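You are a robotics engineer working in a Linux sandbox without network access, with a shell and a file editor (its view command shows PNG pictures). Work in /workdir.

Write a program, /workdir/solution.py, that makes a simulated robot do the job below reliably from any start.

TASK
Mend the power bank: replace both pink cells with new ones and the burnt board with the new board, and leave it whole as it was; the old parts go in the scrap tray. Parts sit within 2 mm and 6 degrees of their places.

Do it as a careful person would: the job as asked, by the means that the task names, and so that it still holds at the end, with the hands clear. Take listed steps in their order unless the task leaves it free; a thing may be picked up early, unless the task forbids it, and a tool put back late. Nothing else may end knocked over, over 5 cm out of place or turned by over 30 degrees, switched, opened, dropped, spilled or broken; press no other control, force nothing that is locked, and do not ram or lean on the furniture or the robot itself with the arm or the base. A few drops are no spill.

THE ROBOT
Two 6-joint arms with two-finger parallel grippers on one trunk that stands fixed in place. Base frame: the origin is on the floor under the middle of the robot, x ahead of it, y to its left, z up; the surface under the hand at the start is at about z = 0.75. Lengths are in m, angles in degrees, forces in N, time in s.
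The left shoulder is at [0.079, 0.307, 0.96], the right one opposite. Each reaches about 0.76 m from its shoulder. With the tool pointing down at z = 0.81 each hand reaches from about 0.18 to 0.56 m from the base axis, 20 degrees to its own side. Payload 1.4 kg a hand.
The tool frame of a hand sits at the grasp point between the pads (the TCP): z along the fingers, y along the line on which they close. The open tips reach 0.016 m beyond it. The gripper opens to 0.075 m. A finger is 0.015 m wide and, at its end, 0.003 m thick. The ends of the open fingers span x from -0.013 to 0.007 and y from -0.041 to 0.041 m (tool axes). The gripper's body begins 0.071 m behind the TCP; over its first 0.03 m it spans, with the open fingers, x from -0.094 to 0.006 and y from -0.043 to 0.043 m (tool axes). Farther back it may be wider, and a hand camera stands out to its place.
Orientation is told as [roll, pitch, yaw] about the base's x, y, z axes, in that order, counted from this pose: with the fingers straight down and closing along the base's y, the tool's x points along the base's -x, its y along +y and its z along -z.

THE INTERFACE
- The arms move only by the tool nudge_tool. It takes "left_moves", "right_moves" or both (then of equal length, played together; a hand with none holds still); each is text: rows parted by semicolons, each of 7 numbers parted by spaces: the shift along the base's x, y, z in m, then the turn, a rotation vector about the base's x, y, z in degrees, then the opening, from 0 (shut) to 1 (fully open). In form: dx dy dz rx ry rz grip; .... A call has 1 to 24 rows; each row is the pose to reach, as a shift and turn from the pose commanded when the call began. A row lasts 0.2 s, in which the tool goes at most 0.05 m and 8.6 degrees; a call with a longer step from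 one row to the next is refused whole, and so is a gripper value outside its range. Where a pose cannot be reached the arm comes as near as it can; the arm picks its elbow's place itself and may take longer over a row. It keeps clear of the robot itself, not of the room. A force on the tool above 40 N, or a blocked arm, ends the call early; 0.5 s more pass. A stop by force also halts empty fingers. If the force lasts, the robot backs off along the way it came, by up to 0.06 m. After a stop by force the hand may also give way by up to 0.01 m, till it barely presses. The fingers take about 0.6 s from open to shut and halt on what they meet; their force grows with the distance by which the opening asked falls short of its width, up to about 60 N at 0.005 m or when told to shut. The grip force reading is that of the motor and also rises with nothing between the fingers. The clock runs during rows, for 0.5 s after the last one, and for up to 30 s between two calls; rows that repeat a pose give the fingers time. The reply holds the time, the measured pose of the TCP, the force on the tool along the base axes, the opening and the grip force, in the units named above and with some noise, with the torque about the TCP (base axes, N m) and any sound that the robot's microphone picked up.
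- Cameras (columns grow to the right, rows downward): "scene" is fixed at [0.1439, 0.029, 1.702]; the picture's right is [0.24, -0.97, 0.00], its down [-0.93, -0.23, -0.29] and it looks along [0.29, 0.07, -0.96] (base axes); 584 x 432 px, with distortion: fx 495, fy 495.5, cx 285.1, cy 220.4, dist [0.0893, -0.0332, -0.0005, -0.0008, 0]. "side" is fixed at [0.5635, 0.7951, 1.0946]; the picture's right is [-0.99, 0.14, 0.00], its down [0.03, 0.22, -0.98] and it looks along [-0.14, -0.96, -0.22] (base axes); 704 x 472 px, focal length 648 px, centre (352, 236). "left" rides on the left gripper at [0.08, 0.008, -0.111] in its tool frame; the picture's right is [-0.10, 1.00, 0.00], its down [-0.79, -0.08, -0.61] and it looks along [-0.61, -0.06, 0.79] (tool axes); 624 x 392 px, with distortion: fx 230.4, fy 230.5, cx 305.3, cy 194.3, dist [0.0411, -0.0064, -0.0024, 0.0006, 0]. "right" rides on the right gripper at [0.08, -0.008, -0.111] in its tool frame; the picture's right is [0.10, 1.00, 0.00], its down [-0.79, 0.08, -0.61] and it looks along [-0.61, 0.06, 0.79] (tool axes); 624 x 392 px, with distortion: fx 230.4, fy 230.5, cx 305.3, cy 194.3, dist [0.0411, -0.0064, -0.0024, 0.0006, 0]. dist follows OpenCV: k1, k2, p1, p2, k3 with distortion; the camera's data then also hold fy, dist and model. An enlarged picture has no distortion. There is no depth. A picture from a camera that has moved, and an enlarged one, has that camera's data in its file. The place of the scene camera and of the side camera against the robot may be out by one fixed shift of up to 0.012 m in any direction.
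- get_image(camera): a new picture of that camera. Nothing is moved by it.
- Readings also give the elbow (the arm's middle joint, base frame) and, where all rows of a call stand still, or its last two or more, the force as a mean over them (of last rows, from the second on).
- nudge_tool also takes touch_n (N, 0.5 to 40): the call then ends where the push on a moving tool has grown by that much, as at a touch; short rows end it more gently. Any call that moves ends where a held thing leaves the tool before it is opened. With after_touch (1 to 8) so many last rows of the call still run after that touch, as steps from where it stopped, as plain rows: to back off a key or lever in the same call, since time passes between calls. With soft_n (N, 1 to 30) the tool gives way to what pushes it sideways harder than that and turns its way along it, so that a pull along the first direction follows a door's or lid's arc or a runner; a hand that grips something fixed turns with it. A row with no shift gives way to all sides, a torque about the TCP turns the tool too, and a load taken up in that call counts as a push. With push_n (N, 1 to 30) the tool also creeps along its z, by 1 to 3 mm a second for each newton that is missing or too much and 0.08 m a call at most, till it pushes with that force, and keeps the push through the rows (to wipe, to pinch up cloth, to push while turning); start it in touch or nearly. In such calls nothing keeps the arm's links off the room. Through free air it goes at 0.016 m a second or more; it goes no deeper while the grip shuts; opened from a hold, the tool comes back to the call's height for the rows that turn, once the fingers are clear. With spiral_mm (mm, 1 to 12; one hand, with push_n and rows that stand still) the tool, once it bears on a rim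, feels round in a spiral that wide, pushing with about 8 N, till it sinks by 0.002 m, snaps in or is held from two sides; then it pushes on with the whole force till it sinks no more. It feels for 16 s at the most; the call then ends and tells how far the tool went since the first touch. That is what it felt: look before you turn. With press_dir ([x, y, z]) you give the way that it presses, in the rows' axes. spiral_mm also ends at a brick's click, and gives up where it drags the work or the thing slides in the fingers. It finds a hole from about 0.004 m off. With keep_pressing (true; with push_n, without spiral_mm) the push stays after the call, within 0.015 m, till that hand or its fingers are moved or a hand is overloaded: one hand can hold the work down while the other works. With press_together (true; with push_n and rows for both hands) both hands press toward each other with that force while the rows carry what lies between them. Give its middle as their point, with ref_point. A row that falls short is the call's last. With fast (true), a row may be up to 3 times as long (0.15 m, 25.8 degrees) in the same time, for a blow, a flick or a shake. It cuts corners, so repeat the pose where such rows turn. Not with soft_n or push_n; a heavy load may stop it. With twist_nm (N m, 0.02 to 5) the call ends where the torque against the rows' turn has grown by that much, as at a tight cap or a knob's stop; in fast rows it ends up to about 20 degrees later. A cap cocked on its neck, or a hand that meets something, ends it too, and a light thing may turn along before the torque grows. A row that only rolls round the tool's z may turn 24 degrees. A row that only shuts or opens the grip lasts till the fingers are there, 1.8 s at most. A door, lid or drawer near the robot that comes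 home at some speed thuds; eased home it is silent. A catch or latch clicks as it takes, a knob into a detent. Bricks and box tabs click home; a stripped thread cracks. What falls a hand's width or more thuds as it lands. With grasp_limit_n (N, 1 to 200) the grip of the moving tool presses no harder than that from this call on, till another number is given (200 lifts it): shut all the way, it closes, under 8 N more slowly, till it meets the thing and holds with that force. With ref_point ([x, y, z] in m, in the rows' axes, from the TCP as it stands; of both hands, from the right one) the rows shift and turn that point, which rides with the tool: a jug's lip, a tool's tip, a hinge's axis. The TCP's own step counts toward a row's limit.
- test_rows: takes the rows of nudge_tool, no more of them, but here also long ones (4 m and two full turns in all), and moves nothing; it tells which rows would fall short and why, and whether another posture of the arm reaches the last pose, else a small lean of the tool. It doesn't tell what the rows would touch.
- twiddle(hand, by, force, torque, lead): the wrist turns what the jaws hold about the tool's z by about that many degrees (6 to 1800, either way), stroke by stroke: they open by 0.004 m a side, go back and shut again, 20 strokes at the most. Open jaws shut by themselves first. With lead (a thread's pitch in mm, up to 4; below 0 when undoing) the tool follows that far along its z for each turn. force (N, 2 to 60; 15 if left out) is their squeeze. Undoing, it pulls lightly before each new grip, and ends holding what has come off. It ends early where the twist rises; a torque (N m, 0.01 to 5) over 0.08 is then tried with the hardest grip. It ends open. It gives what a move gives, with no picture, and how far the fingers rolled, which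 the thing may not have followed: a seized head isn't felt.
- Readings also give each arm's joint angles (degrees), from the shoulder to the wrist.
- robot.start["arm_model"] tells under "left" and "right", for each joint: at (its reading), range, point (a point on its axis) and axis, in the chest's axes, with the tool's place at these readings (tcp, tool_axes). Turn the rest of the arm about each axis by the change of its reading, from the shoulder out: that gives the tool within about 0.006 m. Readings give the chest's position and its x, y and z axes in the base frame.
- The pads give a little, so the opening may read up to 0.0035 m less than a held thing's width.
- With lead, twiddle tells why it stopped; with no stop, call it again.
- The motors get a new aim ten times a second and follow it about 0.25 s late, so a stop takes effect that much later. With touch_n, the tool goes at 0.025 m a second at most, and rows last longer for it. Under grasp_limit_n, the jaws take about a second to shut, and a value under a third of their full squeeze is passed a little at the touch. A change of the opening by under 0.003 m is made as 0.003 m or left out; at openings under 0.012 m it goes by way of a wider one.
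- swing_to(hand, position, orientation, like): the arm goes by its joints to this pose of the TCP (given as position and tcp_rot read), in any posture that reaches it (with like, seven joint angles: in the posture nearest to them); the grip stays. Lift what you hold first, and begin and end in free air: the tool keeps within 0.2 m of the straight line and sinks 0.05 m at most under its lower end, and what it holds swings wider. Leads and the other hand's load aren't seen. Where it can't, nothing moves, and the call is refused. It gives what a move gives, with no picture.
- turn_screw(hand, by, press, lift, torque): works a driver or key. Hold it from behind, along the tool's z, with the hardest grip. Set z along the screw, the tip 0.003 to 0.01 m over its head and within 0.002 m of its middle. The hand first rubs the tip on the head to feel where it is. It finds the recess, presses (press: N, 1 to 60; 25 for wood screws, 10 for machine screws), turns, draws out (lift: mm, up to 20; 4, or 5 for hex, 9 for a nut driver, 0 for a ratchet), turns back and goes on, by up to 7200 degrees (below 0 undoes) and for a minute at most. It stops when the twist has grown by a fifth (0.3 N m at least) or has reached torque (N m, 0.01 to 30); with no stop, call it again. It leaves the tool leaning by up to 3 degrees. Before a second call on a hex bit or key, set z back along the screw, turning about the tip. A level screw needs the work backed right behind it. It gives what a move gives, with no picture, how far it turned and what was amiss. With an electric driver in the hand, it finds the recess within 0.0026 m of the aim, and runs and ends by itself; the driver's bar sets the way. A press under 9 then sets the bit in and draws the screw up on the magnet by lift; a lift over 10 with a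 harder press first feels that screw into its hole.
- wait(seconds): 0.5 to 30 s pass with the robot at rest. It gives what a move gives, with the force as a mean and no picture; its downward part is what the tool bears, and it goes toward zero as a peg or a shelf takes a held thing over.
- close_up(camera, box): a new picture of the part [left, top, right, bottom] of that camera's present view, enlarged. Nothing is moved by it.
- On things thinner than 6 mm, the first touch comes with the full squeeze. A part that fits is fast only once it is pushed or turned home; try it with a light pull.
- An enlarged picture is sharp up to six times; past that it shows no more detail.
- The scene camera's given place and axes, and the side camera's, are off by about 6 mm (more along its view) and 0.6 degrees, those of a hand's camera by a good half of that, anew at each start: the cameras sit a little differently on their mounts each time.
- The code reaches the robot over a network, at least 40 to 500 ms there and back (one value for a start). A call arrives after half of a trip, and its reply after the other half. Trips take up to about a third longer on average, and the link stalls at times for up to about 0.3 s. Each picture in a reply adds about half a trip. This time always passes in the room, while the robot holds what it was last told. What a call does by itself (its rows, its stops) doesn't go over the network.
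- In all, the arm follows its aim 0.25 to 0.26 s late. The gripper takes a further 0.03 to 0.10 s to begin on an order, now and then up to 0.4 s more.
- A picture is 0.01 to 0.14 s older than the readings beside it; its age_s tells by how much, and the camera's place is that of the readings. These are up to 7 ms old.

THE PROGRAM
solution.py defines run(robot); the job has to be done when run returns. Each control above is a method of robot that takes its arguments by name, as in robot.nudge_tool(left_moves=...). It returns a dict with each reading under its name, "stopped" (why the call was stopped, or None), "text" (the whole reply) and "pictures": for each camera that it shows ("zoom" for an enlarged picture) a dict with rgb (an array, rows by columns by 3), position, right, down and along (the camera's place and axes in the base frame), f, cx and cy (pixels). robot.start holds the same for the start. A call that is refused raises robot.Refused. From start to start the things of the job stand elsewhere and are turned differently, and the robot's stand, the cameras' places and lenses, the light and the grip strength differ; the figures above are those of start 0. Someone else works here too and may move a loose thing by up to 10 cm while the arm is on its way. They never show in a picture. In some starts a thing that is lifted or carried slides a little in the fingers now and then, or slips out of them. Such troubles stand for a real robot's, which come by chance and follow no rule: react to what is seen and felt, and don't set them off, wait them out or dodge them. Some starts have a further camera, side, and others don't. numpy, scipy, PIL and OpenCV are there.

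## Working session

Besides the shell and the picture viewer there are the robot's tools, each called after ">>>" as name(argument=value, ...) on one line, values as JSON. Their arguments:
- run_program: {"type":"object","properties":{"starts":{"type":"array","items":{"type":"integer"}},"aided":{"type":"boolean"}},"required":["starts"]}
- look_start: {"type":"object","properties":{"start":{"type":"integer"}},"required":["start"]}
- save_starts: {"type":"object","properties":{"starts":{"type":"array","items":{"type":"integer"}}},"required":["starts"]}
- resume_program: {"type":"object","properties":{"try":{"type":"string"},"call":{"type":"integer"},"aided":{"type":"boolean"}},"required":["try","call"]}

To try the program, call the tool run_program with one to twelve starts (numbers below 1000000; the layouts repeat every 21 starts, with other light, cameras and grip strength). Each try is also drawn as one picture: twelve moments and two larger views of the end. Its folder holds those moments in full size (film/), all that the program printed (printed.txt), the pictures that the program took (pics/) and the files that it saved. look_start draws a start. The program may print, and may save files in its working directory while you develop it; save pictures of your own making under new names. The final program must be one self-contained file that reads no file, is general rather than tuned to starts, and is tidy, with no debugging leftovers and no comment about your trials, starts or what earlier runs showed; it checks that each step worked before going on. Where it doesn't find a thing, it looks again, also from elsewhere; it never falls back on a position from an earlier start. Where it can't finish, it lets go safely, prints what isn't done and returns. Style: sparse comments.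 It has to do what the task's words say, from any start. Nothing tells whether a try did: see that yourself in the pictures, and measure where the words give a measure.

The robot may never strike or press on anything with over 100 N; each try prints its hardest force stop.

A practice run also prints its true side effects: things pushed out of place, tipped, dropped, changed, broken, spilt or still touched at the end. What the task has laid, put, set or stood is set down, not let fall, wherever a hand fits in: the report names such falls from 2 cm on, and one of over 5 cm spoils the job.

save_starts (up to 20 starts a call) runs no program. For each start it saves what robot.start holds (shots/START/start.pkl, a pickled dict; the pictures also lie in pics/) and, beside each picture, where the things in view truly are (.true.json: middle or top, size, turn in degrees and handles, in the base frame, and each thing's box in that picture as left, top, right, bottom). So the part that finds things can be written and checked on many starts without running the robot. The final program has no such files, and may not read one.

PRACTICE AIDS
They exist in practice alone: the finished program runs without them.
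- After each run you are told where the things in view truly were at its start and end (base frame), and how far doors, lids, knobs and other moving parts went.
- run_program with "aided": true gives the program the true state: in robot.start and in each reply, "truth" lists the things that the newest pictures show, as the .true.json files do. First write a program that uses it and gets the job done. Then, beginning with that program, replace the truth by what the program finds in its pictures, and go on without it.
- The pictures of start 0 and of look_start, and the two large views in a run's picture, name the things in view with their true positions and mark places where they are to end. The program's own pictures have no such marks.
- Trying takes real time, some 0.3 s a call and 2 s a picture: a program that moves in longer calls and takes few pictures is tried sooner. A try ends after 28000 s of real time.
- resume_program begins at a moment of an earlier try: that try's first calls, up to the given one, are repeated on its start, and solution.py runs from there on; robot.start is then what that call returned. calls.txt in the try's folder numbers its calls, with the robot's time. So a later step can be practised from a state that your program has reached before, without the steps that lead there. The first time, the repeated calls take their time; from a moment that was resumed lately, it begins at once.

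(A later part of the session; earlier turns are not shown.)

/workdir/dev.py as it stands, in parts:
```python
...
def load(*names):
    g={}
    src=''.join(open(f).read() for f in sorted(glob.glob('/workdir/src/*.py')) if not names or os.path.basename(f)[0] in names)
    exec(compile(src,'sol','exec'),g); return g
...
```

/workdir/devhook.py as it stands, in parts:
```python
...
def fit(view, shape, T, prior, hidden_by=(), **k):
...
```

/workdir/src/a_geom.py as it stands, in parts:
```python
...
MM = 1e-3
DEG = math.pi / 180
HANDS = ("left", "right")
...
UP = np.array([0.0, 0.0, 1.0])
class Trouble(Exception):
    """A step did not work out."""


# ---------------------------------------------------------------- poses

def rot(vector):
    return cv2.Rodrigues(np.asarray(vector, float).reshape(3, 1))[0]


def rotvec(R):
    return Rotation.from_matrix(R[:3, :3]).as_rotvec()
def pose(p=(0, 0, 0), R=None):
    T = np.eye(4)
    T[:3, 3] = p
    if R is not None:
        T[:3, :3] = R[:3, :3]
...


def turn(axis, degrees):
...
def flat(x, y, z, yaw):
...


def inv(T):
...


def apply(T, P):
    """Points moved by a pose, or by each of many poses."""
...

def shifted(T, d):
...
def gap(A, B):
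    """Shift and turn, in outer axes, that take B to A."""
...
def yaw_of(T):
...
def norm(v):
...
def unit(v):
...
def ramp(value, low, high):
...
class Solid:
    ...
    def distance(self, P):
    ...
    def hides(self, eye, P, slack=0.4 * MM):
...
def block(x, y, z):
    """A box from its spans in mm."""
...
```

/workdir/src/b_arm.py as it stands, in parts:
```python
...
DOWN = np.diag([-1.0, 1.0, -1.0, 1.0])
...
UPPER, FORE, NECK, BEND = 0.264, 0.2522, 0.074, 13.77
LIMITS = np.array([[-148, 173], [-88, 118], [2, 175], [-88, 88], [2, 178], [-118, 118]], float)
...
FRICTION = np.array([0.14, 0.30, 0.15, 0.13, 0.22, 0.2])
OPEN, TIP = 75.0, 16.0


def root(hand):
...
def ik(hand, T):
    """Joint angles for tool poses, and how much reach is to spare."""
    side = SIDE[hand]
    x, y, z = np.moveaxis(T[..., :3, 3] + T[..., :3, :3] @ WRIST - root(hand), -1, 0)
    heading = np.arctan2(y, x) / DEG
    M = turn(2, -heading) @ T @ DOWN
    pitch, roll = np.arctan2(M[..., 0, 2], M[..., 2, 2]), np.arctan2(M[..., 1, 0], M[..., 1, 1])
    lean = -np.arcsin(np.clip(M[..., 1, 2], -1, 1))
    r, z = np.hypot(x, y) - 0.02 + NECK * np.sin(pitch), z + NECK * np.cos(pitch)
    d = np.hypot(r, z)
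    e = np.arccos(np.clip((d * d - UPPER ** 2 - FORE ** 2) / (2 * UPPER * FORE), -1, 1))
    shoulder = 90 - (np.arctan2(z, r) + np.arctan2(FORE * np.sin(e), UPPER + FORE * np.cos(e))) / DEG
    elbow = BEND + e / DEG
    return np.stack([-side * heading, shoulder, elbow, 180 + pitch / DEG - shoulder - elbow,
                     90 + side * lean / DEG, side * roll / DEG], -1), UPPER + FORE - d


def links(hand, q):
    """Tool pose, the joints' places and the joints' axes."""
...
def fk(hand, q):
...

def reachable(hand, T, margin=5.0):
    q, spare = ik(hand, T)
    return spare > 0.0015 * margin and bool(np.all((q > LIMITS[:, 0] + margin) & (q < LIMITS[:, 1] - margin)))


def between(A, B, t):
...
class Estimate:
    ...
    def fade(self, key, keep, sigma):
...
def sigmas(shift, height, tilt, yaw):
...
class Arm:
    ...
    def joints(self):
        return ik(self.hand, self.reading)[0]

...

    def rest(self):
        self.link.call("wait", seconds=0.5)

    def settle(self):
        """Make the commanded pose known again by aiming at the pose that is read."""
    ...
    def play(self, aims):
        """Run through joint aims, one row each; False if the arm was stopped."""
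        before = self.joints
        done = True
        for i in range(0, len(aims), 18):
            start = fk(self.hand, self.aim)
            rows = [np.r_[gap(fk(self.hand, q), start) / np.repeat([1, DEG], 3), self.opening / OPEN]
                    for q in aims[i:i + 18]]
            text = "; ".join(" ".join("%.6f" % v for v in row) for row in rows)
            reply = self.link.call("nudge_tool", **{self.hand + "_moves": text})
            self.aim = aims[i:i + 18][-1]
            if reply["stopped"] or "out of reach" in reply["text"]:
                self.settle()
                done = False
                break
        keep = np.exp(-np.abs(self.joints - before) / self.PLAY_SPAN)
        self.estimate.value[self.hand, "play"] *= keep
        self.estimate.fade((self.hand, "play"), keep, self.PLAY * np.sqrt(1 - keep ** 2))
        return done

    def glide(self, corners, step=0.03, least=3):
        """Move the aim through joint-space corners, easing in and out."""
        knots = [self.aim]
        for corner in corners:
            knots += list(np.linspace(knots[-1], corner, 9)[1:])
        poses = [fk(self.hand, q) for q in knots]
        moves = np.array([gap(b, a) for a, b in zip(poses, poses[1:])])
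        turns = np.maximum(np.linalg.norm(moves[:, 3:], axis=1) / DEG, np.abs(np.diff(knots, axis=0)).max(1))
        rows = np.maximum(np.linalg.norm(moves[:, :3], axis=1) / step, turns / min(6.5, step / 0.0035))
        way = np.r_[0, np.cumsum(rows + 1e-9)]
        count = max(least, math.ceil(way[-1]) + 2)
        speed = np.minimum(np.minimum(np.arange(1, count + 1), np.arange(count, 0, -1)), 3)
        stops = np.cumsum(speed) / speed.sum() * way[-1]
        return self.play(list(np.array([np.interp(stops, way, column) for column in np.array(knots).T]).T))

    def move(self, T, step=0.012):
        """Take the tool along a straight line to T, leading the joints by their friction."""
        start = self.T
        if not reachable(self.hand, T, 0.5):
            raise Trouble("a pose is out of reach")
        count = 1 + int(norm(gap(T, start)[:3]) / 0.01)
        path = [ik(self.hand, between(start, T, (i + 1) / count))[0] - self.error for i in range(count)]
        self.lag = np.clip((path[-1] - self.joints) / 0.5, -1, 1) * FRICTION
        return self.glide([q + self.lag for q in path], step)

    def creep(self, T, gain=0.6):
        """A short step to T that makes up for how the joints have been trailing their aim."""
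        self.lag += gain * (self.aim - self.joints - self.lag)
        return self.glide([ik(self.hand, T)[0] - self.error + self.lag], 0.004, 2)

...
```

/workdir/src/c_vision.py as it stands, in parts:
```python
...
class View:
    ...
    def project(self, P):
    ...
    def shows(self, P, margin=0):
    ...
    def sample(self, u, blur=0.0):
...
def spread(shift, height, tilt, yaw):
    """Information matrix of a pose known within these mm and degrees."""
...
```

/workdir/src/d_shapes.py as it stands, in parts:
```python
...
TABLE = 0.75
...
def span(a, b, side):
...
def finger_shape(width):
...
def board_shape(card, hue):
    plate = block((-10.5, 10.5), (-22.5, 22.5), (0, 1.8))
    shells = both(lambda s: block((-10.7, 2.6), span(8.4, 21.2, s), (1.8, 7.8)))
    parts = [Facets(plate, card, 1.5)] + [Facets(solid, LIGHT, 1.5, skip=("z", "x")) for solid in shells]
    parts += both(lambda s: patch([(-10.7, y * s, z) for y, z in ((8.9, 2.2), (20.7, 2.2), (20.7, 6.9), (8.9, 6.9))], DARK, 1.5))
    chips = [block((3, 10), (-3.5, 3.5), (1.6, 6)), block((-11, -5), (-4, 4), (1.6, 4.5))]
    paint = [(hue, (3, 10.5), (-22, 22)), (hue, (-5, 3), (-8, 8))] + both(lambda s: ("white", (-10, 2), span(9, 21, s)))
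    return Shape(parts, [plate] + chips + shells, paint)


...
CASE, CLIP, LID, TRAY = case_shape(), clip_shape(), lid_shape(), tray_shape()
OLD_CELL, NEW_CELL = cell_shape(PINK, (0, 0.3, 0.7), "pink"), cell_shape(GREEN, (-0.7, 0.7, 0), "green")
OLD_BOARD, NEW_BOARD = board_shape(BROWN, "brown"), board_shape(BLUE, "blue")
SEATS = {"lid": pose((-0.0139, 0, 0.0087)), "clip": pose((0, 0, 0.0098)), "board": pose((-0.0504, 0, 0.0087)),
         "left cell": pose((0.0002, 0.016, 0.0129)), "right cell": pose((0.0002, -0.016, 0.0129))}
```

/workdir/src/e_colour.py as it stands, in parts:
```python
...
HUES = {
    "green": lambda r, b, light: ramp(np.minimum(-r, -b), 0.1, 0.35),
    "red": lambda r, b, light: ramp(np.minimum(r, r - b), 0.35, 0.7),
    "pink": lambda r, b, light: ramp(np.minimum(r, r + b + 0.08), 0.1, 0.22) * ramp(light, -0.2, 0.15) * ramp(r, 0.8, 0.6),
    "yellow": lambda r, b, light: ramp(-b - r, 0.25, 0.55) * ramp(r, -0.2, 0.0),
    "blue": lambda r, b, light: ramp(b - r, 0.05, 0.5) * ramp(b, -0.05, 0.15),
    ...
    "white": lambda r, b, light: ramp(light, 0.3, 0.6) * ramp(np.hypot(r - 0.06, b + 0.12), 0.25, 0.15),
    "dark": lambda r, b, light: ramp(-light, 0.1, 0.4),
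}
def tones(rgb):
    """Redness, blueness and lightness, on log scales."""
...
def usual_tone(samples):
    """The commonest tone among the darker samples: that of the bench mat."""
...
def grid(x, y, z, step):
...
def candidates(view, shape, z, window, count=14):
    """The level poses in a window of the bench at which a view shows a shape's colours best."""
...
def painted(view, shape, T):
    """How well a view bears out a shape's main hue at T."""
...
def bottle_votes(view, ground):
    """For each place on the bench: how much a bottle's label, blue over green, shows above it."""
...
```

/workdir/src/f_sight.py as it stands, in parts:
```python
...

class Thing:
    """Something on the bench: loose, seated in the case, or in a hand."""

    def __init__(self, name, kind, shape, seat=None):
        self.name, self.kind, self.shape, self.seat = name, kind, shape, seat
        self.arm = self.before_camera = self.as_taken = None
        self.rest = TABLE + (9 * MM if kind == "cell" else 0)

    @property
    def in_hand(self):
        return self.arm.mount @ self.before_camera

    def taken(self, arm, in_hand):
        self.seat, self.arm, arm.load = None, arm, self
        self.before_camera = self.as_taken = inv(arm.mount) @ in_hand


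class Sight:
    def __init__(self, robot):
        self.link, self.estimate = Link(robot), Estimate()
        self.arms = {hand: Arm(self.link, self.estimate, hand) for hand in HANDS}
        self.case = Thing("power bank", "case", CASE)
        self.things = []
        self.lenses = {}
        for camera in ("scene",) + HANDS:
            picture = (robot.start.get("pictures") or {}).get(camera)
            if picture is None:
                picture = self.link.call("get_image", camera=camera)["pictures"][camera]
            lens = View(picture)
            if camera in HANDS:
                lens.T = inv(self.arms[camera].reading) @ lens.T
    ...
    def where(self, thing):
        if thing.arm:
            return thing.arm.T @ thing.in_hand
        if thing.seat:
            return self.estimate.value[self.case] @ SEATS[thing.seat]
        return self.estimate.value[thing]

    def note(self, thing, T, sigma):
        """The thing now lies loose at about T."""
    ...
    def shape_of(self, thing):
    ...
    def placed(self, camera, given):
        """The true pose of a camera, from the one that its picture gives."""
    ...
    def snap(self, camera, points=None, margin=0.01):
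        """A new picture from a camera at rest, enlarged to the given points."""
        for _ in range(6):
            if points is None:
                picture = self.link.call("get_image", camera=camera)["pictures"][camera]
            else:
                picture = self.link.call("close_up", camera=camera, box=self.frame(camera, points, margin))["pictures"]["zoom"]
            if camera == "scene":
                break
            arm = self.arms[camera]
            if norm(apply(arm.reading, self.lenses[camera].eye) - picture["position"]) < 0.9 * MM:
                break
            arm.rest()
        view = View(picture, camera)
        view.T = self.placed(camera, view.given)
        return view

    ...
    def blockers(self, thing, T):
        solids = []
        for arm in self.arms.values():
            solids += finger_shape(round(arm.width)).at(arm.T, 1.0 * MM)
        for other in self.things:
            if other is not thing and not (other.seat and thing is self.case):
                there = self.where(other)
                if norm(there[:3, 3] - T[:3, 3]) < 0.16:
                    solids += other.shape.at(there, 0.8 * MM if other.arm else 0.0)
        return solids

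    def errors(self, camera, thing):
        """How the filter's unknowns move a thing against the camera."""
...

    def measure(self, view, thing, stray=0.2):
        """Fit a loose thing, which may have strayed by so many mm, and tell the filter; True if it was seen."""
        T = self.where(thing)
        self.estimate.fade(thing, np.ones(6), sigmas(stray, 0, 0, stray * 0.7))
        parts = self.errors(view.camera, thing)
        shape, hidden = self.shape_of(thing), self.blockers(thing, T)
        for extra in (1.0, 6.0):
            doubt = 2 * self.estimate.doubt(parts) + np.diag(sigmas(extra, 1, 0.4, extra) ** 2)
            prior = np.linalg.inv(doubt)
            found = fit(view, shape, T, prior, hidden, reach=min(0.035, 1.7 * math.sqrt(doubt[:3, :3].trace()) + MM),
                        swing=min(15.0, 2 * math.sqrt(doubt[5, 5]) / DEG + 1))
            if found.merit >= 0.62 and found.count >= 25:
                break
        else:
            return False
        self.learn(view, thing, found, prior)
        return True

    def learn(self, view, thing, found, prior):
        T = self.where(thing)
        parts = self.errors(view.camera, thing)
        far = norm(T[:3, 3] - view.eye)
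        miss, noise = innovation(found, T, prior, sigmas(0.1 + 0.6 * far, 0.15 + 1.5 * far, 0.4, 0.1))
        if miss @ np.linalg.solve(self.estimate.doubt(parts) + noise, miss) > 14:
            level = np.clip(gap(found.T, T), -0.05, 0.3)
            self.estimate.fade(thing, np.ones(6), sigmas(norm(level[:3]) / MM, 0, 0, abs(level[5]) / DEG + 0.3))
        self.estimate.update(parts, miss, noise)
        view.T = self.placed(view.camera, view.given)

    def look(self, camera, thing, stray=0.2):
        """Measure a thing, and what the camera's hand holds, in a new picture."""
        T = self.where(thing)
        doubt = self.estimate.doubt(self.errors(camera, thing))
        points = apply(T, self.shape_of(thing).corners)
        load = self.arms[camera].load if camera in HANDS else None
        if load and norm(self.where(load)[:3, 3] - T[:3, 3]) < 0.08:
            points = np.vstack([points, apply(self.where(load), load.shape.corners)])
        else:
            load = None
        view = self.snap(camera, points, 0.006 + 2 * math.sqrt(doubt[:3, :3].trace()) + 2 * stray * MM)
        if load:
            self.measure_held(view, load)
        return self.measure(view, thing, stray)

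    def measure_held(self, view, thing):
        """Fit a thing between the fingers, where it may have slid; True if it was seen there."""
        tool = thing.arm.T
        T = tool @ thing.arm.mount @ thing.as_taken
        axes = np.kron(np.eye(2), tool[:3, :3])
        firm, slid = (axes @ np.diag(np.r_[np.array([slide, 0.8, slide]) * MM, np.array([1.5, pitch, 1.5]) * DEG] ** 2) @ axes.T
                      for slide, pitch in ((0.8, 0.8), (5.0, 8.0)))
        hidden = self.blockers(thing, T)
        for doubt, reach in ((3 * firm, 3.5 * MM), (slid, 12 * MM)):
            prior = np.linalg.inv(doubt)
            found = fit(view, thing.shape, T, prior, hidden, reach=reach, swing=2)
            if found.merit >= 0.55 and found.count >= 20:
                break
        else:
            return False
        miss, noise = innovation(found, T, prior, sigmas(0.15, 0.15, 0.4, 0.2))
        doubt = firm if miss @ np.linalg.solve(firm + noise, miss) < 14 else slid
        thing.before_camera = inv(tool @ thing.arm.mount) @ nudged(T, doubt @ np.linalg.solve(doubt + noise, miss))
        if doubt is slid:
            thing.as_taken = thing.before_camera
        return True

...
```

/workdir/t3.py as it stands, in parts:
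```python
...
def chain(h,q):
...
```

View /workdir/v/a.png

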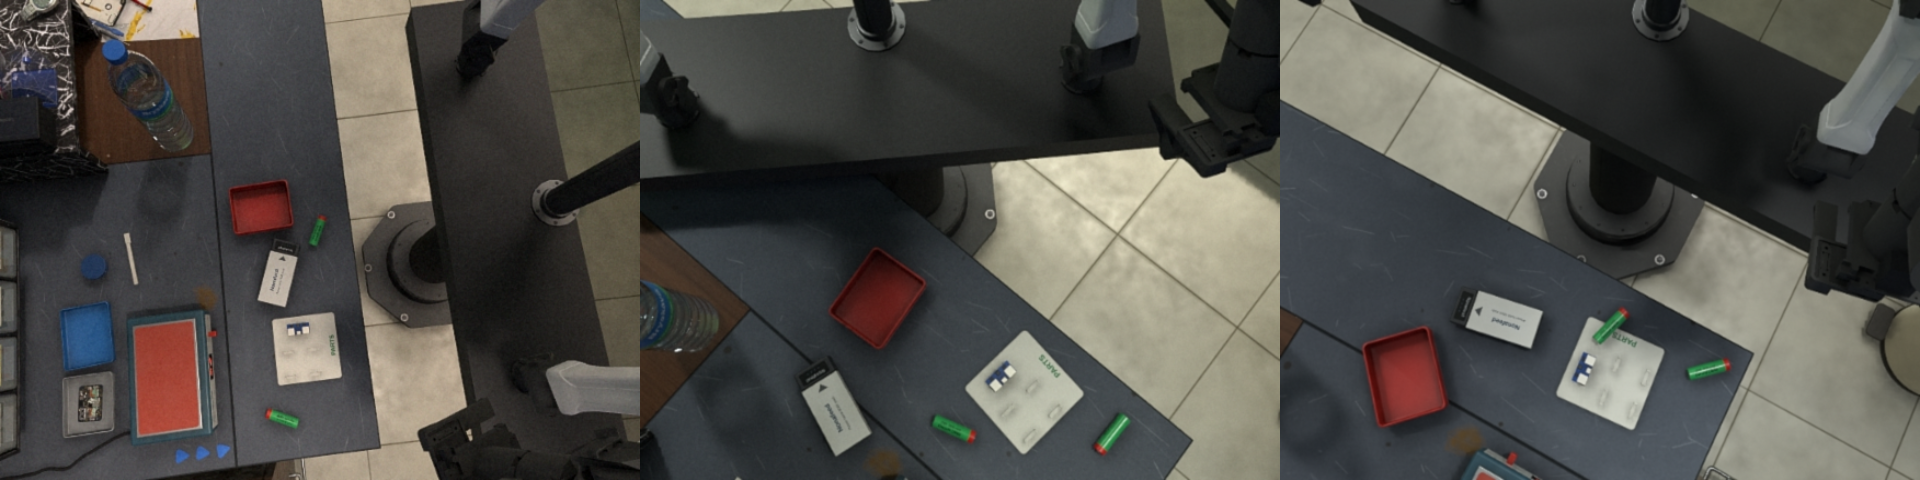

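```bash
cd /workdir && python3 - <<'E'
s=open('src/e_colour.py').read()
s=s.replace('''    "dark": lambda''','''    "pale": lambda r, b, light: ramp(light, 0.05, 0.45),
    "dark": lambda''')
open('src/e_colour.py','w').write(s)
d=open('src/d_shapes.py').read()
d=d.replace('("white", (-10, 2), span(9, 21, s))','("pale", (-10, 2), span(9, 21, s))')
open('src/d_shapes.py','w').write(d)

a=open('src/a_geom.py').read()
a=a.replace('''    """A step did not work out."""
''','''    """A step did not work out."""


class Missing(Trouble):
    """A thing is not where it was thought to be."""

    def __init__(self, thing):
        super().__init__("the %s is not to be seen" % thing.name)
        thing.lost = True
''')
open('src/a_geom.py','w').write(a)

b=open('src/b_arm.py').read()
b=b.replace('''        """Run through joint aims, one row each; False if the arm was stopped."""
        before = self.joints
        done = True
''','''        """Run through joint aims, one row each."""
        before, stopped = self.joints, None
''').replace('''            if reply["stopped"] or "out of reach" in reply["text"]:
                self.settle()
                done = False
                break
''','''            stopped = reply["stopped"] or ("out of reach" if "out of reach" in reply["text"] else None)
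            if stopped:
                self.settle()
                break
''').replace('''        return done
''','''        if self.load and self.opening == 0 and self.width < self.load.width - 5:
            raise Trouble("the %s slipped from the fingers" % self.load.name)
        if stopped:
            raise Trouble("the %s arm was stopped: %s" % (self.hand, stopped))
''').replace('return self.play(','self.play(').replace('return self.glide(','self.glide(')
b=b.replace('''def reachable(hand, T, margin=5.0):
    q, spare = ik(hand, T)
    return spare > 0.0015 * margin and bool(np.all((q > LIMITS[:, 0] + margin) & (q < LIMITS[:, 1] - margin)))
''','''def posture_cost(q):
    """Grows as joints near their limits or the elbow nears straight."""
    room = np.minimum(q - LIMITS[:, 0] - (0, 0, 30, 0, 0, 0), LIMITS[:, 1] - q + (0, 0, 0, 8, 0, 0))
    return (4 * np.maximum(0, 1.5 - room / 12) ** 2 + 5 * np.maximum(0, 6 - room)).sum(-1)
''').replace('''        if not reachable(self.hand, T, 0.5):
            raise Trouble("a pose is out of reach")
''','''        if posture_cost(self.joints_for(T)) > 70:
            raise Trouble("a pose is out of reach")
''').replace('''[ik(self.hand, between(start, T, (i + 1) / count))[0] - self.error for i''','''[self.joints_for(between(start, T, (i + 1) / count)) for i''').replace('[ik(self.hand, T)[0] - self.error + self.lag]','[self.joints_for(T) + self.lag]')
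b=b.replace('''    def rest(self):''','''    def joints_for(self, T):
        return ik(self.hand, T) - self.error

    def above(self, T, height):
        """The pose so many mm over T, drawn towards the shoulder if the arm would be too straight."""
        T = shifted(T, UP * height * MM)
        back = unit((root(self.hand) - T[:3, 3]) * (1, 1, 0))
        for _ in range(int(height / 4)):
            if self.joints_for(T)[2] < 39:
                T = shifted(T, back * MM)
        return T

    def rest(self):''')
b=b.replace('"""Joint angles for tool poses, and how much reach is to spare."""','"""Joint angles for tool poses; out of reach, the arm comes out straight."""').replace("side * roll / DEG], -1), UPPER + FORE - d","side * roll / DEG], -1)").replace("ik(self.hand, self.reading)[0]","ik(self.hand, self.reading)")
b=b.replace('OPEN, TIP = 75.0, 16.0','OPEN, TIP = 75.0, 16.0\nPARK = np.array([-12.0, -20, 88, 84, 90, 0])')
open('src/b_arm.py','w').write(b)

s=open('src/f_sight.py').read()
i=s.index('class Thing:'); j=s.index('class Sight:')
s=s[:i]+'''class Thing:
    """Something on the bench: loose, in a hand, or riding on a base (seated in the case, or in the tray)."""

    def __init__(self, name, kind, shape):
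        self.name, self.kind, self.shape = name, kind, shape
        self.rest = TABLE + {"cell": 9 * MM, "board": 6 * MM}.get(kind, 0)
        self.lost, self.width = True, 0.0
        self.base = self.offset = self.seat = self.arm = self.before_camera = self.as_taken = None

    @property
    def in_hand(self):
        return self.arm.mount @ self.before_camera

    def freed(self):
        if self.arm:
            self.arm.load = None
        self.base = self.seat = self.arm = None
        self.lost = False

    def taken(self, arm, in_hand):
        self.freed()
        self.arm, arm.load, self.width = arm, self, arm.width
        self.before_camera = self.as_taken = inv(arm.mount) @ in_hand

    def rides(self, base, offset, seat=None):
        self.freed()
        self.base, self.offset, self.seat = base, offset, seat


'''+s[j:]
s=s.replace('''        if thing.seat:
            return self.estimate.value[self.case] @ SEATS[thing.seat]
''','''        if thing.base:
            return self.where(thing.base) @ thing.offset
''').replace('''        if thing.arm:
            thing.arm.load = None
        thing.seat = thing.arm = None
''','''        thing.freed()
''').replace('for _ in range(6):','for _ in range(3):')
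s=s.replace('''            if other is not thing and not (other.seat and thing is self.case):''','''            if other is not thing and not other.lost and not (other.seat and thing is self.case):''')
i=s.index('    def measure(self'); j=s.index('    def learn(')
s=s[:i]+'''    def doubt(self, camera, thing):
        return math.sqrt(self.estimate.doubt(self.errors(camera, thing))[:3, :3].trace())

    def measure(self, view, thing, stray=0.2):
        """Fit a loose thing, which may have strayed by so many mm, and tell the filter; True if it was seen."""
        T = self.where(thing)
        self.estimate.fade(thing, np.ones(6), sigmas(stray, 0, 0, stray * 0.7))
        shape, hidden = self.shape_of(thing), self.blockers(thing, T)
        best = None
        for extra in (1.0, 6.0):
            doubt = 2 * self.estimate.doubt(self.errors(view.camera, thing)) + np.diag(sigmas(extra, 1, 0.4, extra) ** 2)
            prior = np.linalg.inv(doubt)
            found = fit(view, shape, T, prior, hidden, reach=min(0.035, 1.7 * math.sqrt(doubt[:3, :3].trace()) + MM),
                        swing=min(15.0, 2 * math.sqrt(doubt[5, 5]) / DEG + 1))
            if found.count >= 25 and found.merit >= (best[0].merit + 0.08 if best else 0.5):
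                best = found, prior
                if found.merit >= 0.62:
                    break
        if best:
            self.learn(view, thing, *best)
        return best is not None

'''+s[j:]
s=s.replace('''        doubt = self.estimate.doubt(self.errors(camera, thing))
        points''','''        points''').replace("2 * math.sqrt(doubt[:3, :3].trace()) + 2 * stray * MM)","2 * self.doubt(camera, thing) + 2 * stray * MM)")
s=s.replace('''np.array([slide, 0.8, slide])''','''np.array([slide, 0.8, slide])''').replace("((0.8, 0.8), (5.0, 8.0))","((1.2, 0.8), (5.0, 8.0))")
s+='''
    def overview(self, camera):
        """A whole picture, with the tone that the mat has in it."""
        view = self.snap(camera)
        P = grid((0.22, 0.7), (-0.32, 0.36), TABLE, 6 * MM).reshape(-1, 3)
        keep = view.shows(P)
        for arm in self.arms.values():
            for solid in finger_shape(round(arm.width)).at(arm.T, 3 * MM):
                keep &= ~solid.hides(view.eye, P)
        view.mat = usual_tone(tones(view.sample(view.project(P[keep] if keep.sum() > 50 else P)[None], 1.0))[0])
        return view

    def spot(self, view, thing, window):
        """Search a window of an overview for a thing and make sure of it close up; True if it was found."""
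        shape = self.shape_of(thing)
        twins = [self.where(t) for t in self.things if t.shape is thing.shape and t is not thing and not t.lost]

        def fresh(T):
            return all(norm((T - twin)[:2, 3]) > 0.014 for twin in twins)

        height, tilt = {"cell": (3, 5), "board": (6, 2), "clip": (2, 2), "lid": (1.5, 1)}.get(thing.kind, (0.3, 0.2))
        prior = spread(10, height + 4, tilt + (1 if view.camera == "scene" else 3), 10)
        starts = list(filter(fresh, candidates(view, shape, thing.rest, window)))
        for _ in range(3):
            if not starts:
                break
            lead = starts[0]
            group = [T for T in starts if norm((T - lead)[:2, 3]) < 0.025][:2] + [lead @ turn(2, 180)]
            starts = [T for T in starts if norm((T - lead)[:2, 3]) >= 0.025]
            zoom = self.snap(view.camera, apply(lead, shape.corners), 0.02)
            zoom.mat = view.mat
            found, T = max(((fit(zoom, shape, T, prior, self.blockers(thing, T), 9 * MM, 10), T) for T in group),
                           key=lambda pair: pair[0].merit)
            if found.merit >= 0.5 and found.count >= 25 and fresh(found.T) and painted(zoom, shape, found.T) > 0.4:
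                self.note(thing, T, sigmas(40, height, tilt, 15))
                self.learn(zoom, thing, found, prior)
                view.T = self.placed(view.camera, view.given)
                return True
        return False
'''
open('src/f_sight.py','w').write(s)
E
cat > src/g_room.py <<'E'


# ---------------------------------------------------------------- room to move

BENCH, STEP = ((0.1, 0.9), (-0.64, 0.64)), 4 * MM
UNSEEN, MAT, WHITE, OTHER = range(4)
CHEST = block((-150, 160), (-400, 400), (800, 893))
# Balls that fill the hand: x, y, z, radius and the gap each likes to keep, in mm. A finger's y counts from its pad.
FINGER = np.array([(-1, 1.5, 12, 4, 5), (-1, 2.5, 3, 5.5, 5), (-12, 2.5, 4, 5.5, 5), (-2, 3.5, -10, 7, 6),
                   (-23, 3.5, -8, 7, 6), (-5, 6, -26, 10, 8), (-33, 6, -22, 10, 8), (-8, 10, -44, 13, 12),
                   (-45, 10, -36, 13, 12), (-10, 11, -60, 14, 15), (-45, 11, -58, 14, 15), (-78, 11, -56, 14, 15)])
PALM = np.array([(x, y, -84, 21, 20) for x in (-76, -44, -12) for y in (-30, 0, 30)]
                + [(-40, 0, -120, 32, 20), (-44, 0, -166, 45, 20), (20, 0, -105, 18, 20), (52, 0, -110, 18, 20),
                   (90, 0, -119, 25, 20)])
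FINGERS = 2 * len(FINGER)


def balls(hand, q, opening):
    """Centres, radii and wanted gaps of the balls that fill an arm, for each posture."""
    T, places, axes = links(hand, q)
    finger = FINGER + (0, opening / 2, 0, 0, 0)
    own = np.vstack([finger, finger * (1, -1, 1, 1, 1), PALM]) * MM
    wrist = [places[..., 4, :] + side * 0.05 * axes[..., 4, :] for side in (1, -1)]
    limbs = [places[..., i, :] * (1 - t) + places[..., i + 1, :] * t for i in (1, 2) for t in (0.4, 0.6, 0.8, 1.0)]
    centres = np.concatenate([apply(T, own[:, :3]), np.stack(wrist + limbs, -2)], -2)
    return centres, np.r_[own[:, 3], [0.035] * 2, [0.045] * 8], np.r_[own[:, 4], [0.02] * 10]


def squeeze(gaps, wanted):
    """Cost of the tightest gap: 0 with room to spare, 4 at a touch, and 2 more for each mm of overlap."""
    return (4 * ramp(gaps / wanted, 1, 0) ** 2 + 2 * np.maximum(0, -gaps) / MM).max(-1)


def column_gap(level, rise):
    """Distance to an upright body, from the signed distances to its outline and to its top."""
    return np.hypot(np.maximum(level, 0), np.maximum(rise, 0)) + np.minimum(np.maximum(level, rise), 0)


def outline_gap(P, T, low, high):
    """Level signed distance to a box that lies about flat at T."""
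    d = np.abs((P[..., :2] - T[:2, 3]) @ turn(2, yaw_of(T))[:2, :2] - (low + high)[:2] / 2) - (high - low)[:2] / 2
    return column_gap(d[..., 0], d[..., 1])


def clash(first, second):
    """Cost of nearness for each posture of one arm's balls against each of another's."""
    (A, a, wanted_a), (B, b, wanted_b) = first, second
    square = (A * A).sum(-1)[:, None, :, None] + (B * B).sum(-1)[:, None, :] - 2 * (A[:, None] @ B.transpose(0, 2, 1))
    gaps = np.sqrt(np.maximum(square, 0)) - a[:, None] - b
    return squeeze(gaps.reshape(len(A), len(B), -1), (wanted_a[:, None] + wanted_b).ravel() * 0.6)


def disc(diameter):
    return cv2.getStructuringElement(cv2.MORPH_ELLIPSE, (int(diameter / STEP) | 1,) * 2)


def signed_gap(mask):
    inside, outside = (cv2.distanceTransform(m.astype(np.uint8), cv2.DIST_L2, 5) for m in (mask, ~mask))
    return np.clip(outside - inside, -200, 200) * STEP


def hull_of(mask):
    filled = np.zeros(mask.shape, np.uint8)
    return cv2.fillConvexPoly(filled, cv2.convexHull(np.argwhere(mask)[:, ::-1].astype(np.int32)), 1) > 0


class Room:
    """The bench as the scene camera shows it: bare mat, clutter, what lies beyond, and the tall bottle."""

    def __init__(self, sight):
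        self.sight = sight
        self.ground = grid(*BENCH, TABLE, STEP)
        self.labels, self.layers, self.bottle, self.glimpses = None, [], None, []
        self.bare = self.brink = None

    def chart(self, view):
        """Label an overview of the scene camera; the things that are tracked count as bare mat."""
        r, b, light = np.moveaxis(tones(cv2.GaussianBlur(view.rgb, (0, 0), 1.3)) - view.mat, -1, 0)
        labels = np.full(r.shape, OTHER, np.uint8)
        labels[HUES["white"](r, b, light) > 0.5] = WHITE
        shade = np.clip(-light, 0, 1)
        labels[(np.hypot(r + 0.02 * shade, b - 0.03 * shade) < 0.075) & (light > -1.1) & (light < 0.45)] = MAT

        def cover(corners, label):
            cv2.fillConvexPoly(labels, cv2.convexHull(view.project(corners).round().astype(np.int32)), label)

        for thing in self.sight.things:
            if not thing.lost:
                spans = np.c_[thing.shape.low / MM - 6, thing.shape.high / MM + (6, 6, 0)]
                cover(apply(self.sight.where(thing), block(*spans).corners), MAT)
        cover(CHEST.corners, UNSEEN)
        for arm in self.sight.arms.values():
            for centre, radius in zip(*balls(arm.hand, arm.q, arm.width)[:2]):
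                if view.shows(centre, -200):
                    size = (radius + 0.02) * view.f[0] / ((centre - view.eye) @ view.T[:3, 2])
                    cv2.circle(labels, tuple(int(v) for v in view.project(centre)), int(size), UNSEEN, -1)
        self.labels = labels
        self.refresh()

    def labelled(self, height):
        lens, P = self.sight.lens("scene"), self.ground + height * UP
        u = np.clip(lens.project(P).round().astype(int), 0, lens.size - 1)
        return np.where(lens.shows(P), self.labels[u[..., 1], u[..., 0]], UNSEEN)

    def refresh(self):
        """Lay the labels onto the bench, by the latest knowledge of the cameras."""
        ground = self.labelled(0)
        mat = cv2.morphologyEx((ground == MAT).astype(np.uint8), cv2.MORPH_OPEN, disc(0.012))
        mat = cv2.morphologyEx(cv2.morphologyEx(mat, cv2.MORPH_CLOSE, disc(0.02)), cv2.MORPH_OPEN, disc(0.028))
        regions, _ = ndimage.label(mat)
        if not regions.any():
            raise Trouble("the bench is not to be seen")
        mat = regions == 1 + np.bincount(regions.ravel())[1:].argmax()
        bench = hull_of(mat)
        aisle = hull_of(mat | ((self.ground[..., 0] < 0.17) & (np.abs(self.ground[..., 1]) < 0.4)))
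        clutter = bench & ~mat & (ground != UNSEEN)
        bulky = ~mat & (bench | ~aisle) & (ground == OTHER) & np.isin(self.labelled(0.06), (OTHER, UNSEEN))
        bulky = cv2.morphologyEx(bulky.astype(np.uint8), cv2.MORPH_OPEN, disc(0.052)) > 0
        self.layers = [(signed_gap(clutter), 0.006, 0.3), (signed_gap(bulky), 0.072, 0.6),
                       (signed_gap(~aisle) + 0.02, 0.17, 0.06)]
        self.bare, self.brink = -signed_gap(mat), -signed_gap(bench)

    def seek_bottle(self, views):
        votes = sum(ndimage.gaussian_filter(bottle_votes(view, self.ground), 3) for view in views)
        votes = votes * (self.bare < 0.02) * (self.ground[..., 0] > 0.2)
        self.bottle = self.ground.reshape(-1, 3)[votes.argmax()] if votes.max() > 0.15 else None

    def at(self, layer, P):
        index = np.moveaxis((P[..., :2] - self.ground[0, 0, :2]) / STEP, -1, 0)
        return ndimage.map_coordinates(layer, index, order=1, mode="nearest")

    def boxes(self, skip):
        """Pose, corners and top of each box that the things on the bench fill."""
        for thing in self.sight.things:
            if not (thing.arm or thing.lost or thing.seat or thing in skip):
                T = self.sight.where(thing)
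                for low, high in thing.shape.bulk:
                    yield T, low, high, T[2, 3] + high[2]

    def crowding(self, P, radius, wanted, skip=(), extra=()):
        """Cost of each set of balls against the bench and all that stands on it."""
        bottom = P[..., 2] - radius
        cost = squeeze(bottom - TABLE, np.where(radius > 0.015, wanted, 0.5 * MM))
        cost += squeeze(CHEST.distance(P) - radius, wanted)
        low = (bottom < TABLE + 0.1).reshape(-1, len(radius)).any(0)
        if low.any():
            Q = P[..., low, :]
            cost += np.max([0 * cost] + [squeeze(column_gap(outline_gap(Q, *box), Q[..., 2] - top) - radius[low], wanted[low])
                                         for *box, top in itertools.chain(self.boxes(skip), extra)], axis=0)
        for layer, height, weight in self.layers:
            cost += weight * squeeze(column_gap(self.at(layer, P), P[..., 2] - TABLE - height) - radius, wanted)
        if self.bottle is not None:
            level = np.linalg.norm(P[..., :2] - self.bottle[:2], axis=-1)
            gaps = np.minimum(column_gap(level - 0.055, P[..., 2] - 1.02), column_gap(level - 0.03, P[..., 2] - 1.07))
            cost += 2 * squeeze(gaps - radius, 0.03)
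        return cost

    def cost(self, arm, T, opening, skip=(), extra=()):
        """How awkward each of these tool poses is for an arm, leaving the other arm aside."""
        q = ik(arm.hand, T.reshape(-1, 4, 4))
        cost = posture_cost(q - arm.error)
        fair = np.flatnonzero(cost < 60)
        for some in np.array_split(fair, 1 + len(fair) // 2000):
            if len(some):
                cost[some] += self.crowding(*balls(arm.hand, q[some], opening), skip, extra)
        return cost.reshape(T.shape[:-2])

    def berth(self, thing, poses, wanted=0.03):
        """Cost of laying a thing at each of these poses on the mat."""
        low, high = thing.shape.low, thing.shape.high
        sides = [np.linspace(low[i], high[i], 2 + int((high[i] - low[i]) / 0.02)) for i in (0, 1)]
        P = apply(poses, [(x, y, 0) for x in sides[0] for y in sides[1]])
        gaps = self.at(self.bare, P)
        for *box, _ in self.boxes([thing]):
            gaps = np.minimum(gaps, outline_gap(P, *box))
        return squeeze(gaps - 6 * MM, wanted) + squeeze(self.at(self.brink, P) - 0.015, 0.05)

    def way(self, arm, end):
        """The postures along the freest way from where an arm stands to the posture end."""
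        start, other = arm.q, next(a for a in self.sight.arms.values() if a is not arm)
        t = np.linspace(0, 1, 25)

        def paths(vias, rise):
            knots = np.array([start, *vias, end])
            spans = np.r_[0, np.cumsum(np.abs(np.diff(knots, axis=0)).max(1) + 5)]
            q = np.stack([np.interp(t * spans[-1], spans, column) for column in knots.T], -1)
            T = fk(arm.hand, q)
            T[:, 2, 3] = np.interp(t * spans[-1], spans, fk(arm.hand, knots)[:, 2, 3]) + rise * ramp(0.5 - abs(t - 0.5), 0, 0.2)
            return ik(arm.hand, T)

        def best(options):
            q = np.array([paths(*option) for option in options])
            T = fk(arm.hand, q)
            body = balls(arm.hand, q.reshape(-1, 6), max(arm.width, arm.opening))
            cost = self.crowding(*body) + clash(body, balls(other.hand, other.q[None], other.width))[:, 0]
            cost = cost.reshape(len(q), -1) + 0.4 * posture_cost(q - arm.error)
            total = np.abs(np.diff(q, axis=1)).max(2).sum(1) / 150
            if arm.load:
                P = apply(T @ arm.load.in_hand, arm.load.shape.corners)
                cost += self.crowding(P, np.zeros(P.shape[-2]), np.full(P.shape[-2], 0.015))
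                total += 15 * T[..., 2, 3].max(1)
            i = (total + cost.max(1) + 3 * cost.mean(1)).argmin()
            return q[i], cost[i].max() - cost[i, [0, -1]].max(), options[i]

        high = [np.r_[q[0], PARK[1:5], q[5]] for q in (start, end)]
        path, excess, option = best([([], rise) for rise in (0, 0.02, 0.05, 0.1)] + [(high[:1], 0), (high[1:], 0), (high, 0)])
        if excess > 2:
            random = np.random.default_rng(0)
            vias = start + random.uniform(0, 1, (80, 6)) * (end - start) + random.normal(0, 14, (80, 6))
            path, excess, _ = best([option] + [([via], 0) for via in vias])
        if excess > 40:
            raise Trouble("the %s arm has no free way" % arm.hand)
        return path[1:]
E
cat > src/h_plan.py <<'E'


# ---------------------------------------------------------------- choosing hands, grips and places

# Per kind, in mm: where the fingertips take it along x, how much that shifts with the hand turned about,
# the height of their lowest corner, the opening to come in with, and the width between the pads.
GRIPS = {"case": (8, 0, 2.5, 73, 57), "lid": (0, 0, 6, 75, 57), "clip": (0, 0, 7, 64, 50),
         "cell": (0, -5, -3.2, 31, 17), "board": (-0.5, 2.5, 2.5, 56, 43)}
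TILTS = np.array([-40, -35, -30, -25, -18, -10, 0, 10, 20])
HOPELESS = 45


def fingertips(x, z, orientation):
    return pose((x * MM, 0, z * MM)) @ orientation @ DOWN @ pose((0, 0, -TIP * MM))


def grasps(kind):
    """Tool poses in a thing's frame with their costs; in the first half the camera is on the side of -x."""
    x, shift, low = GRIPS[kind][:3]
    poses = [fingertips(x + side * shift, low + max(-4 * math.sin(tilt * DEG), 6 * math.sin(tilt * DEG)),
                        turn(2, 90 - 90 * side) @ turn(1, tilt)) for side in (1, -1) for tilt in TILTS]
    return np.array(poses), np.tile(((TILTS + 18) / 14) ** 2, 2)


def holds():
    """Ways to lean the shut fingers on the dark end of the case, with their costs."""
    ways = [(bearing, lean, roll) for bearing in range(-90, 91, 30) for lean in (25, 35, 45, 55)
            for roll in (90, -90, 180, 0) if roll or lean <= 35]
    return (np.array([fingertips(48, 27, turn(2, b) @ turn(1, lean) @ turn(2, roll)) for b, lean, roll in ways]),
            np.array([(b / 70) ** 2 + ((lean - 38) / 18) ** 2 + (abs(roll) != 90) for b, lean, roll in ways]))


class Leg:
    """One carry: which arm, its grasp and the roll of a cell under it, where to, and how the other arm holds the case."""

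    def __init__(self, cost, arm, grasp, roll, target, last, hold):
        self.cost, self.arm, self.grasp, self.roll = cost, arm, grasp, roll
        self.target, self.last, self.hold = target, last, hold


class Planner:
    def __init__(self, sight, room):
        self.sight, self.room, self.case = sight, room, sight.case
        self.arms = list(sight.arms.values())
        self.holds, self.hold_costs = holds()

    def other(self, arm):
        return self.arms[arm is self.arms[0]]

    def table(self, arm, thing, poses, G, skip=(), slack=None):
        """Cost of each grasp of a thing at each of its poses."""
        opening, width = GRIPS[thing.kind][3:]
        return self.room.cost(arm, poses[:, None] @ G, opening if slack is None else min(opening, width + slack), [thing, *skip])

    def pulls(self, arm, thing, C, G):
        """Cost of pulling a part out of the case at C with each grasp, and the best hold for it."""
        holder, T = self.other(arm), C @ SEATS[thing.seat]
        cost = self.table(arm, thing, T[None], G, [self.case])[0]
        cost[(G[:, 0, 0] > 0) | (G[:, 0, 2] < -0.01)] += 2 * HOPELESS
        choice = np.zeros(len(G), int)
        fair = np.flatnonzero(cost < HOPELESS)
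        rising = (T, thing.shape.low, thing.shape.high, TABLE + 0.06)
        holding = self.hold_costs + self.room.cost(holder, C @ self.holds, 0, [self.case], [rising]) if len(fair) else []
        some = np.argsort(holding)[:25]
        for i in fair:
            worker = balls(arm.hand, ik(arm.hand, np.array([shifted(T @ G[i], UP * h) for h in (0, 0.03, 0.06)])), GRIPS[thing.kind][3])
            total = holding[some] + clash(worker, balls(holder.hand, ik(holder.hand, C @ self.holds[some]), 0)).max(0)
            cost[i] += total.min()
            choice[i] = some[total.argmin()]
        return cost, self.holds[choice]

    def spots(self, thing, count, wanted=0.03, pitch=0.02, yaws=24):
        """Good poses for a thing on the bare mat, with their costs."""
        P = grid((0.22, 0.64), (-0.26, 0.36), TABLE + (thing.kind == "cell") * 9 * MM, pitch).reshape(-1, 3)
        P = P[self.room.at(self.room.bare, P) > min(-thing.shape.low[:2])]
        poses = flat(P[:, :1], P[:, 1:2], P[:, 2:], np.arange(0, 360, 360 / yaws)).reshape(-1, 4, 4)
        cost = self.room.berth(thing, poses, wanted)
        keep = np.flatnonzero(cost < HOPELESS / 2)
        if len(keep) > count:
            keep = keep[np.argsort(cost[keep] + np.random.default_rng(0).uniform(0, 4, len(keep)))[:count]]
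        return poses[keep], cost[keep]

    def in_tray(self, thing, tray):
        """Poses for a part on the floor of the tray, with their costs."""
        P = grid((-0.033, 0.034), (-0.044, 0.045), 0.004 + (thing.kind == "cell") * 9 * MM, 0.011).reshape(-1, 3)
        poses = self.sight.where(tray) @ flat(P[:, :1], P[:, 1:2], P[:, 2:], np.arange(0, 360, 15)).reshape(-1, 4, 4)
        low, high = thing.shape.low, thing.shape.high
        P = apply(poses, [(x, y, 0) for x in np.linspace(low[0], high[0], 4) for y in np.linspace(low[1], high[1], 3)])
        cost = squeeze(-outline_gap(P, self.sight.where(tray), tray.shape.low, tray.shape.high) - 8 * MM, 6 * MM)
        for other in self.sight.things:
            if other.base is tray:
                gaps = outline_gap(P, self.sight.where(other), other.shape.low, other.shape.high)
                cost += np.minimum(squeeze(gaps - 2 * MM, 8 * MM), 12)
        keep = np.argsort(cost + np.random.default_rng(0).uniform(0, 2, len(cost)))[:150]
        return poses[keep], cost[keep]

    def leg(self, thing, poses, costs, seat=False, aside=False):
        """The first carry on the cheapest way to one of the poses, directly or by way of the mat."""
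        self.room.refresh()
        G, liking = grasps(thing.kind)
        rolls = turn(0, np.array([0, -10, 10, -20, 20] if thing.kind == "cell" else [0]))
        rolling = np.array([0, 1, 1, 4, 4][:len(rolls)])
        if not seat:
            poses, costs = (poses[:, None] @ rolls[:3]).reshape(-1, 4, 4), (costs[:, None] + rolling[:3]).ravel()

        def finish(arm, G):
            cost = self.table(arm, thing, poses, G, [self.case] if seat else [], 10) + costs[:, None]
            return cost + seat * (3 * (G[:, 0, 0] > 0) + 40 * np.maximum(0, -G[:, 0, 2]))

        firsts = []
        if thing.arm:
            firsts.append((thing.arm, inv(thing.in_hand)[None], np.zeros(1), rolls[:1], [None]))
        for arm in self.arms if not thing.arm else []:
            if thing.seat:
                cost, hold = self.pulls(arm, thing, self.sight.where(self.case), G)
                firsts.append((arm, G, cost + liking, rolls[[0] * len(G)], hold))
            else:
                cost = self.table(arm, thing, self.sight.where(thing) @ rolls, G) + rolling[:, None]
                firsts.append((arm, G, cost.min(0) + liking, rolls[cost.argmin(0)], [None] * len(G)))

        def cheapest(targets, onward, last):
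            legs = []
            for arm, first, cost, roll, hold in firsts:
                fair = np.flatnonzero(cost <= min(cost.min() + 15, 2 * HOPELESS))
                if len(fair) and len(targets):
                    total = onward(arm, first[fair]) + cost[fair]
                    m, k = np.unravel_index(total.argmin(), total.shape)
                    legs.append(Leg(total[m, k], arm, first[fair[k]], roll[fair[k]], targets[m], last, hold[fair[k]]))
            return legs

        legs = [] if aside else cheapest(poses, finish, True)
        if min([leg.cost for leg in legs], default=math.inf) > 12:
            spots, berth = self.spots(thing, 500)
            berth = berth + 8 * np.linalg.norm(spots[:, :2, 3] - poses[0, :2, 3], axis=1) + (0 if aside else 9)
            berth += np.min([(self.table(arm, thing, spots, G) + finish(arm, G).min(0) + liking).min(1) for arm in self.arms], axis=0)
            legs += cheapest(spots, lambda arm, G: self.table(arm, thing, spots, G, (), 10) + berth[:, None], False)
        leg = min(legs, key=lambda leg: leg.cost, default=None)
        if leg is None or leg.cost > 2 * HOPELESS:
            raise Trouble("no hand can take the %s where it has to go" % thing.name)
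        return leg

    def station_cost(self, C, parts):
        """Cost of the hardest of these pulls with the case at C."""
        return max(min((self.pulls(arm, part, C, G)[0] + liking).min() for arm in self.arms)
                   for part in parts for G, liking in [grasps(part.kind)])

    def station(self, parts):
        """A better place for the case, if the parts are hard to pull where it lies."""
        self.room.refresh()
        here = self.sight.where(self.case)
        present = self.station_cost(here, parts)
        if present < 13:
            return None
        poses, cost = self.spots(self.case, 4000, 0.015, 0.015, 36)
        G, liking = grasps("case")
        cost += np.min([(posture_cost(arm.joints_for(poses[:, None] @ G)) + self.table(arm, self.case, here[None], G) + liking).min(1)
                        for arm in self.arms], axis=0) / 2
        cost += 10 * np.linalg.norm(poses[:, :2, 3] - here[:2, 3], axis=1)
        reach = np.min([sum(posture_cost(arm.joints_for(poses @ SEATS[part.seat] @ grasps(part.kind)[0][4])) for part in parts) / len(parts)
                        + (posture_cost(self.other(arm).joints_for(poses[:, None] @ self.holds[::5])) + self.hold_costs[::5]).min(1)
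                        for arm in self.arms], axis=0)
        best, tried = (present - 5, None), []
        for i in np.argsort(cost + reach):
            if len(tried) == 25 or cost[i] + reach[i] > best[0]:
                break
            if all(norm(gap(poses[i], T) * (1, 1, 0, 0, 0, 0.08)) > 0.025 for T in tried):
                tried.append(poses[i])
                total = cost[i] + self.station_cost(poses[i], parts)
                if total < best[0]:
                    best = total, poses[i]
        return best[1]
E
cat > src/i_job.py <<'E'


# ---------------------------------------------------------------- the job

WHOLE = (0.17, 0.76), (-0.38, 0.45)


class Job:
    def __init__(self, robot):
        self.sight = sight = Sight(robot)
        self.room = Room(sight)
        self.planner = Planner(sight, self.room)
        self.case, self.arms, self.link = sight.case, list(sight.arms.values()), sight.link
        self.tray = Thing("scrap tray", "tray", TRAY)
        self.lid, self.clip = Thing("lid", "lid", LID), Thing("cell clip", "clip", CLIP)
        self.old = {seat: Thing("pink cell", "cell", OLD_CELL) for seat in ("left cell", "right cell")}
        self.old["board"] = Thing("burnt board", "board", OLD_BOARD)
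        self.new = [Thing("new cell", "cell", NEW_CELL), Thing("new cell", "cell", NEW_CELL), Thing("new board", "board", NEW_BOARD)]
        self.inside = {"lid": self.lid, "clip": self.clip, **self.old}
        for seat, part in self.inside.items():
            part.rides(self.case, SEATS[seat], seat)
        self.home, self.finger_views = None, {hand: 0 for hand in HANDS}

    # ---- getting about

    def travel(self, arm, T):
        other = self.planner.other(arm)
        if not other.load:
            self.park(other)
        arm.glide(self.room.way(arm, ik(arm.hand, T)) - arm.error)

    def park(self, arm):
        if np.abs(arm.aim - PARK).max() > 3 and arm is not self.holder:
            arm.glide(list(self.room.way(arm, PARK + arm.error) - arm.error))
E
echo
```

```text
(no output)
```

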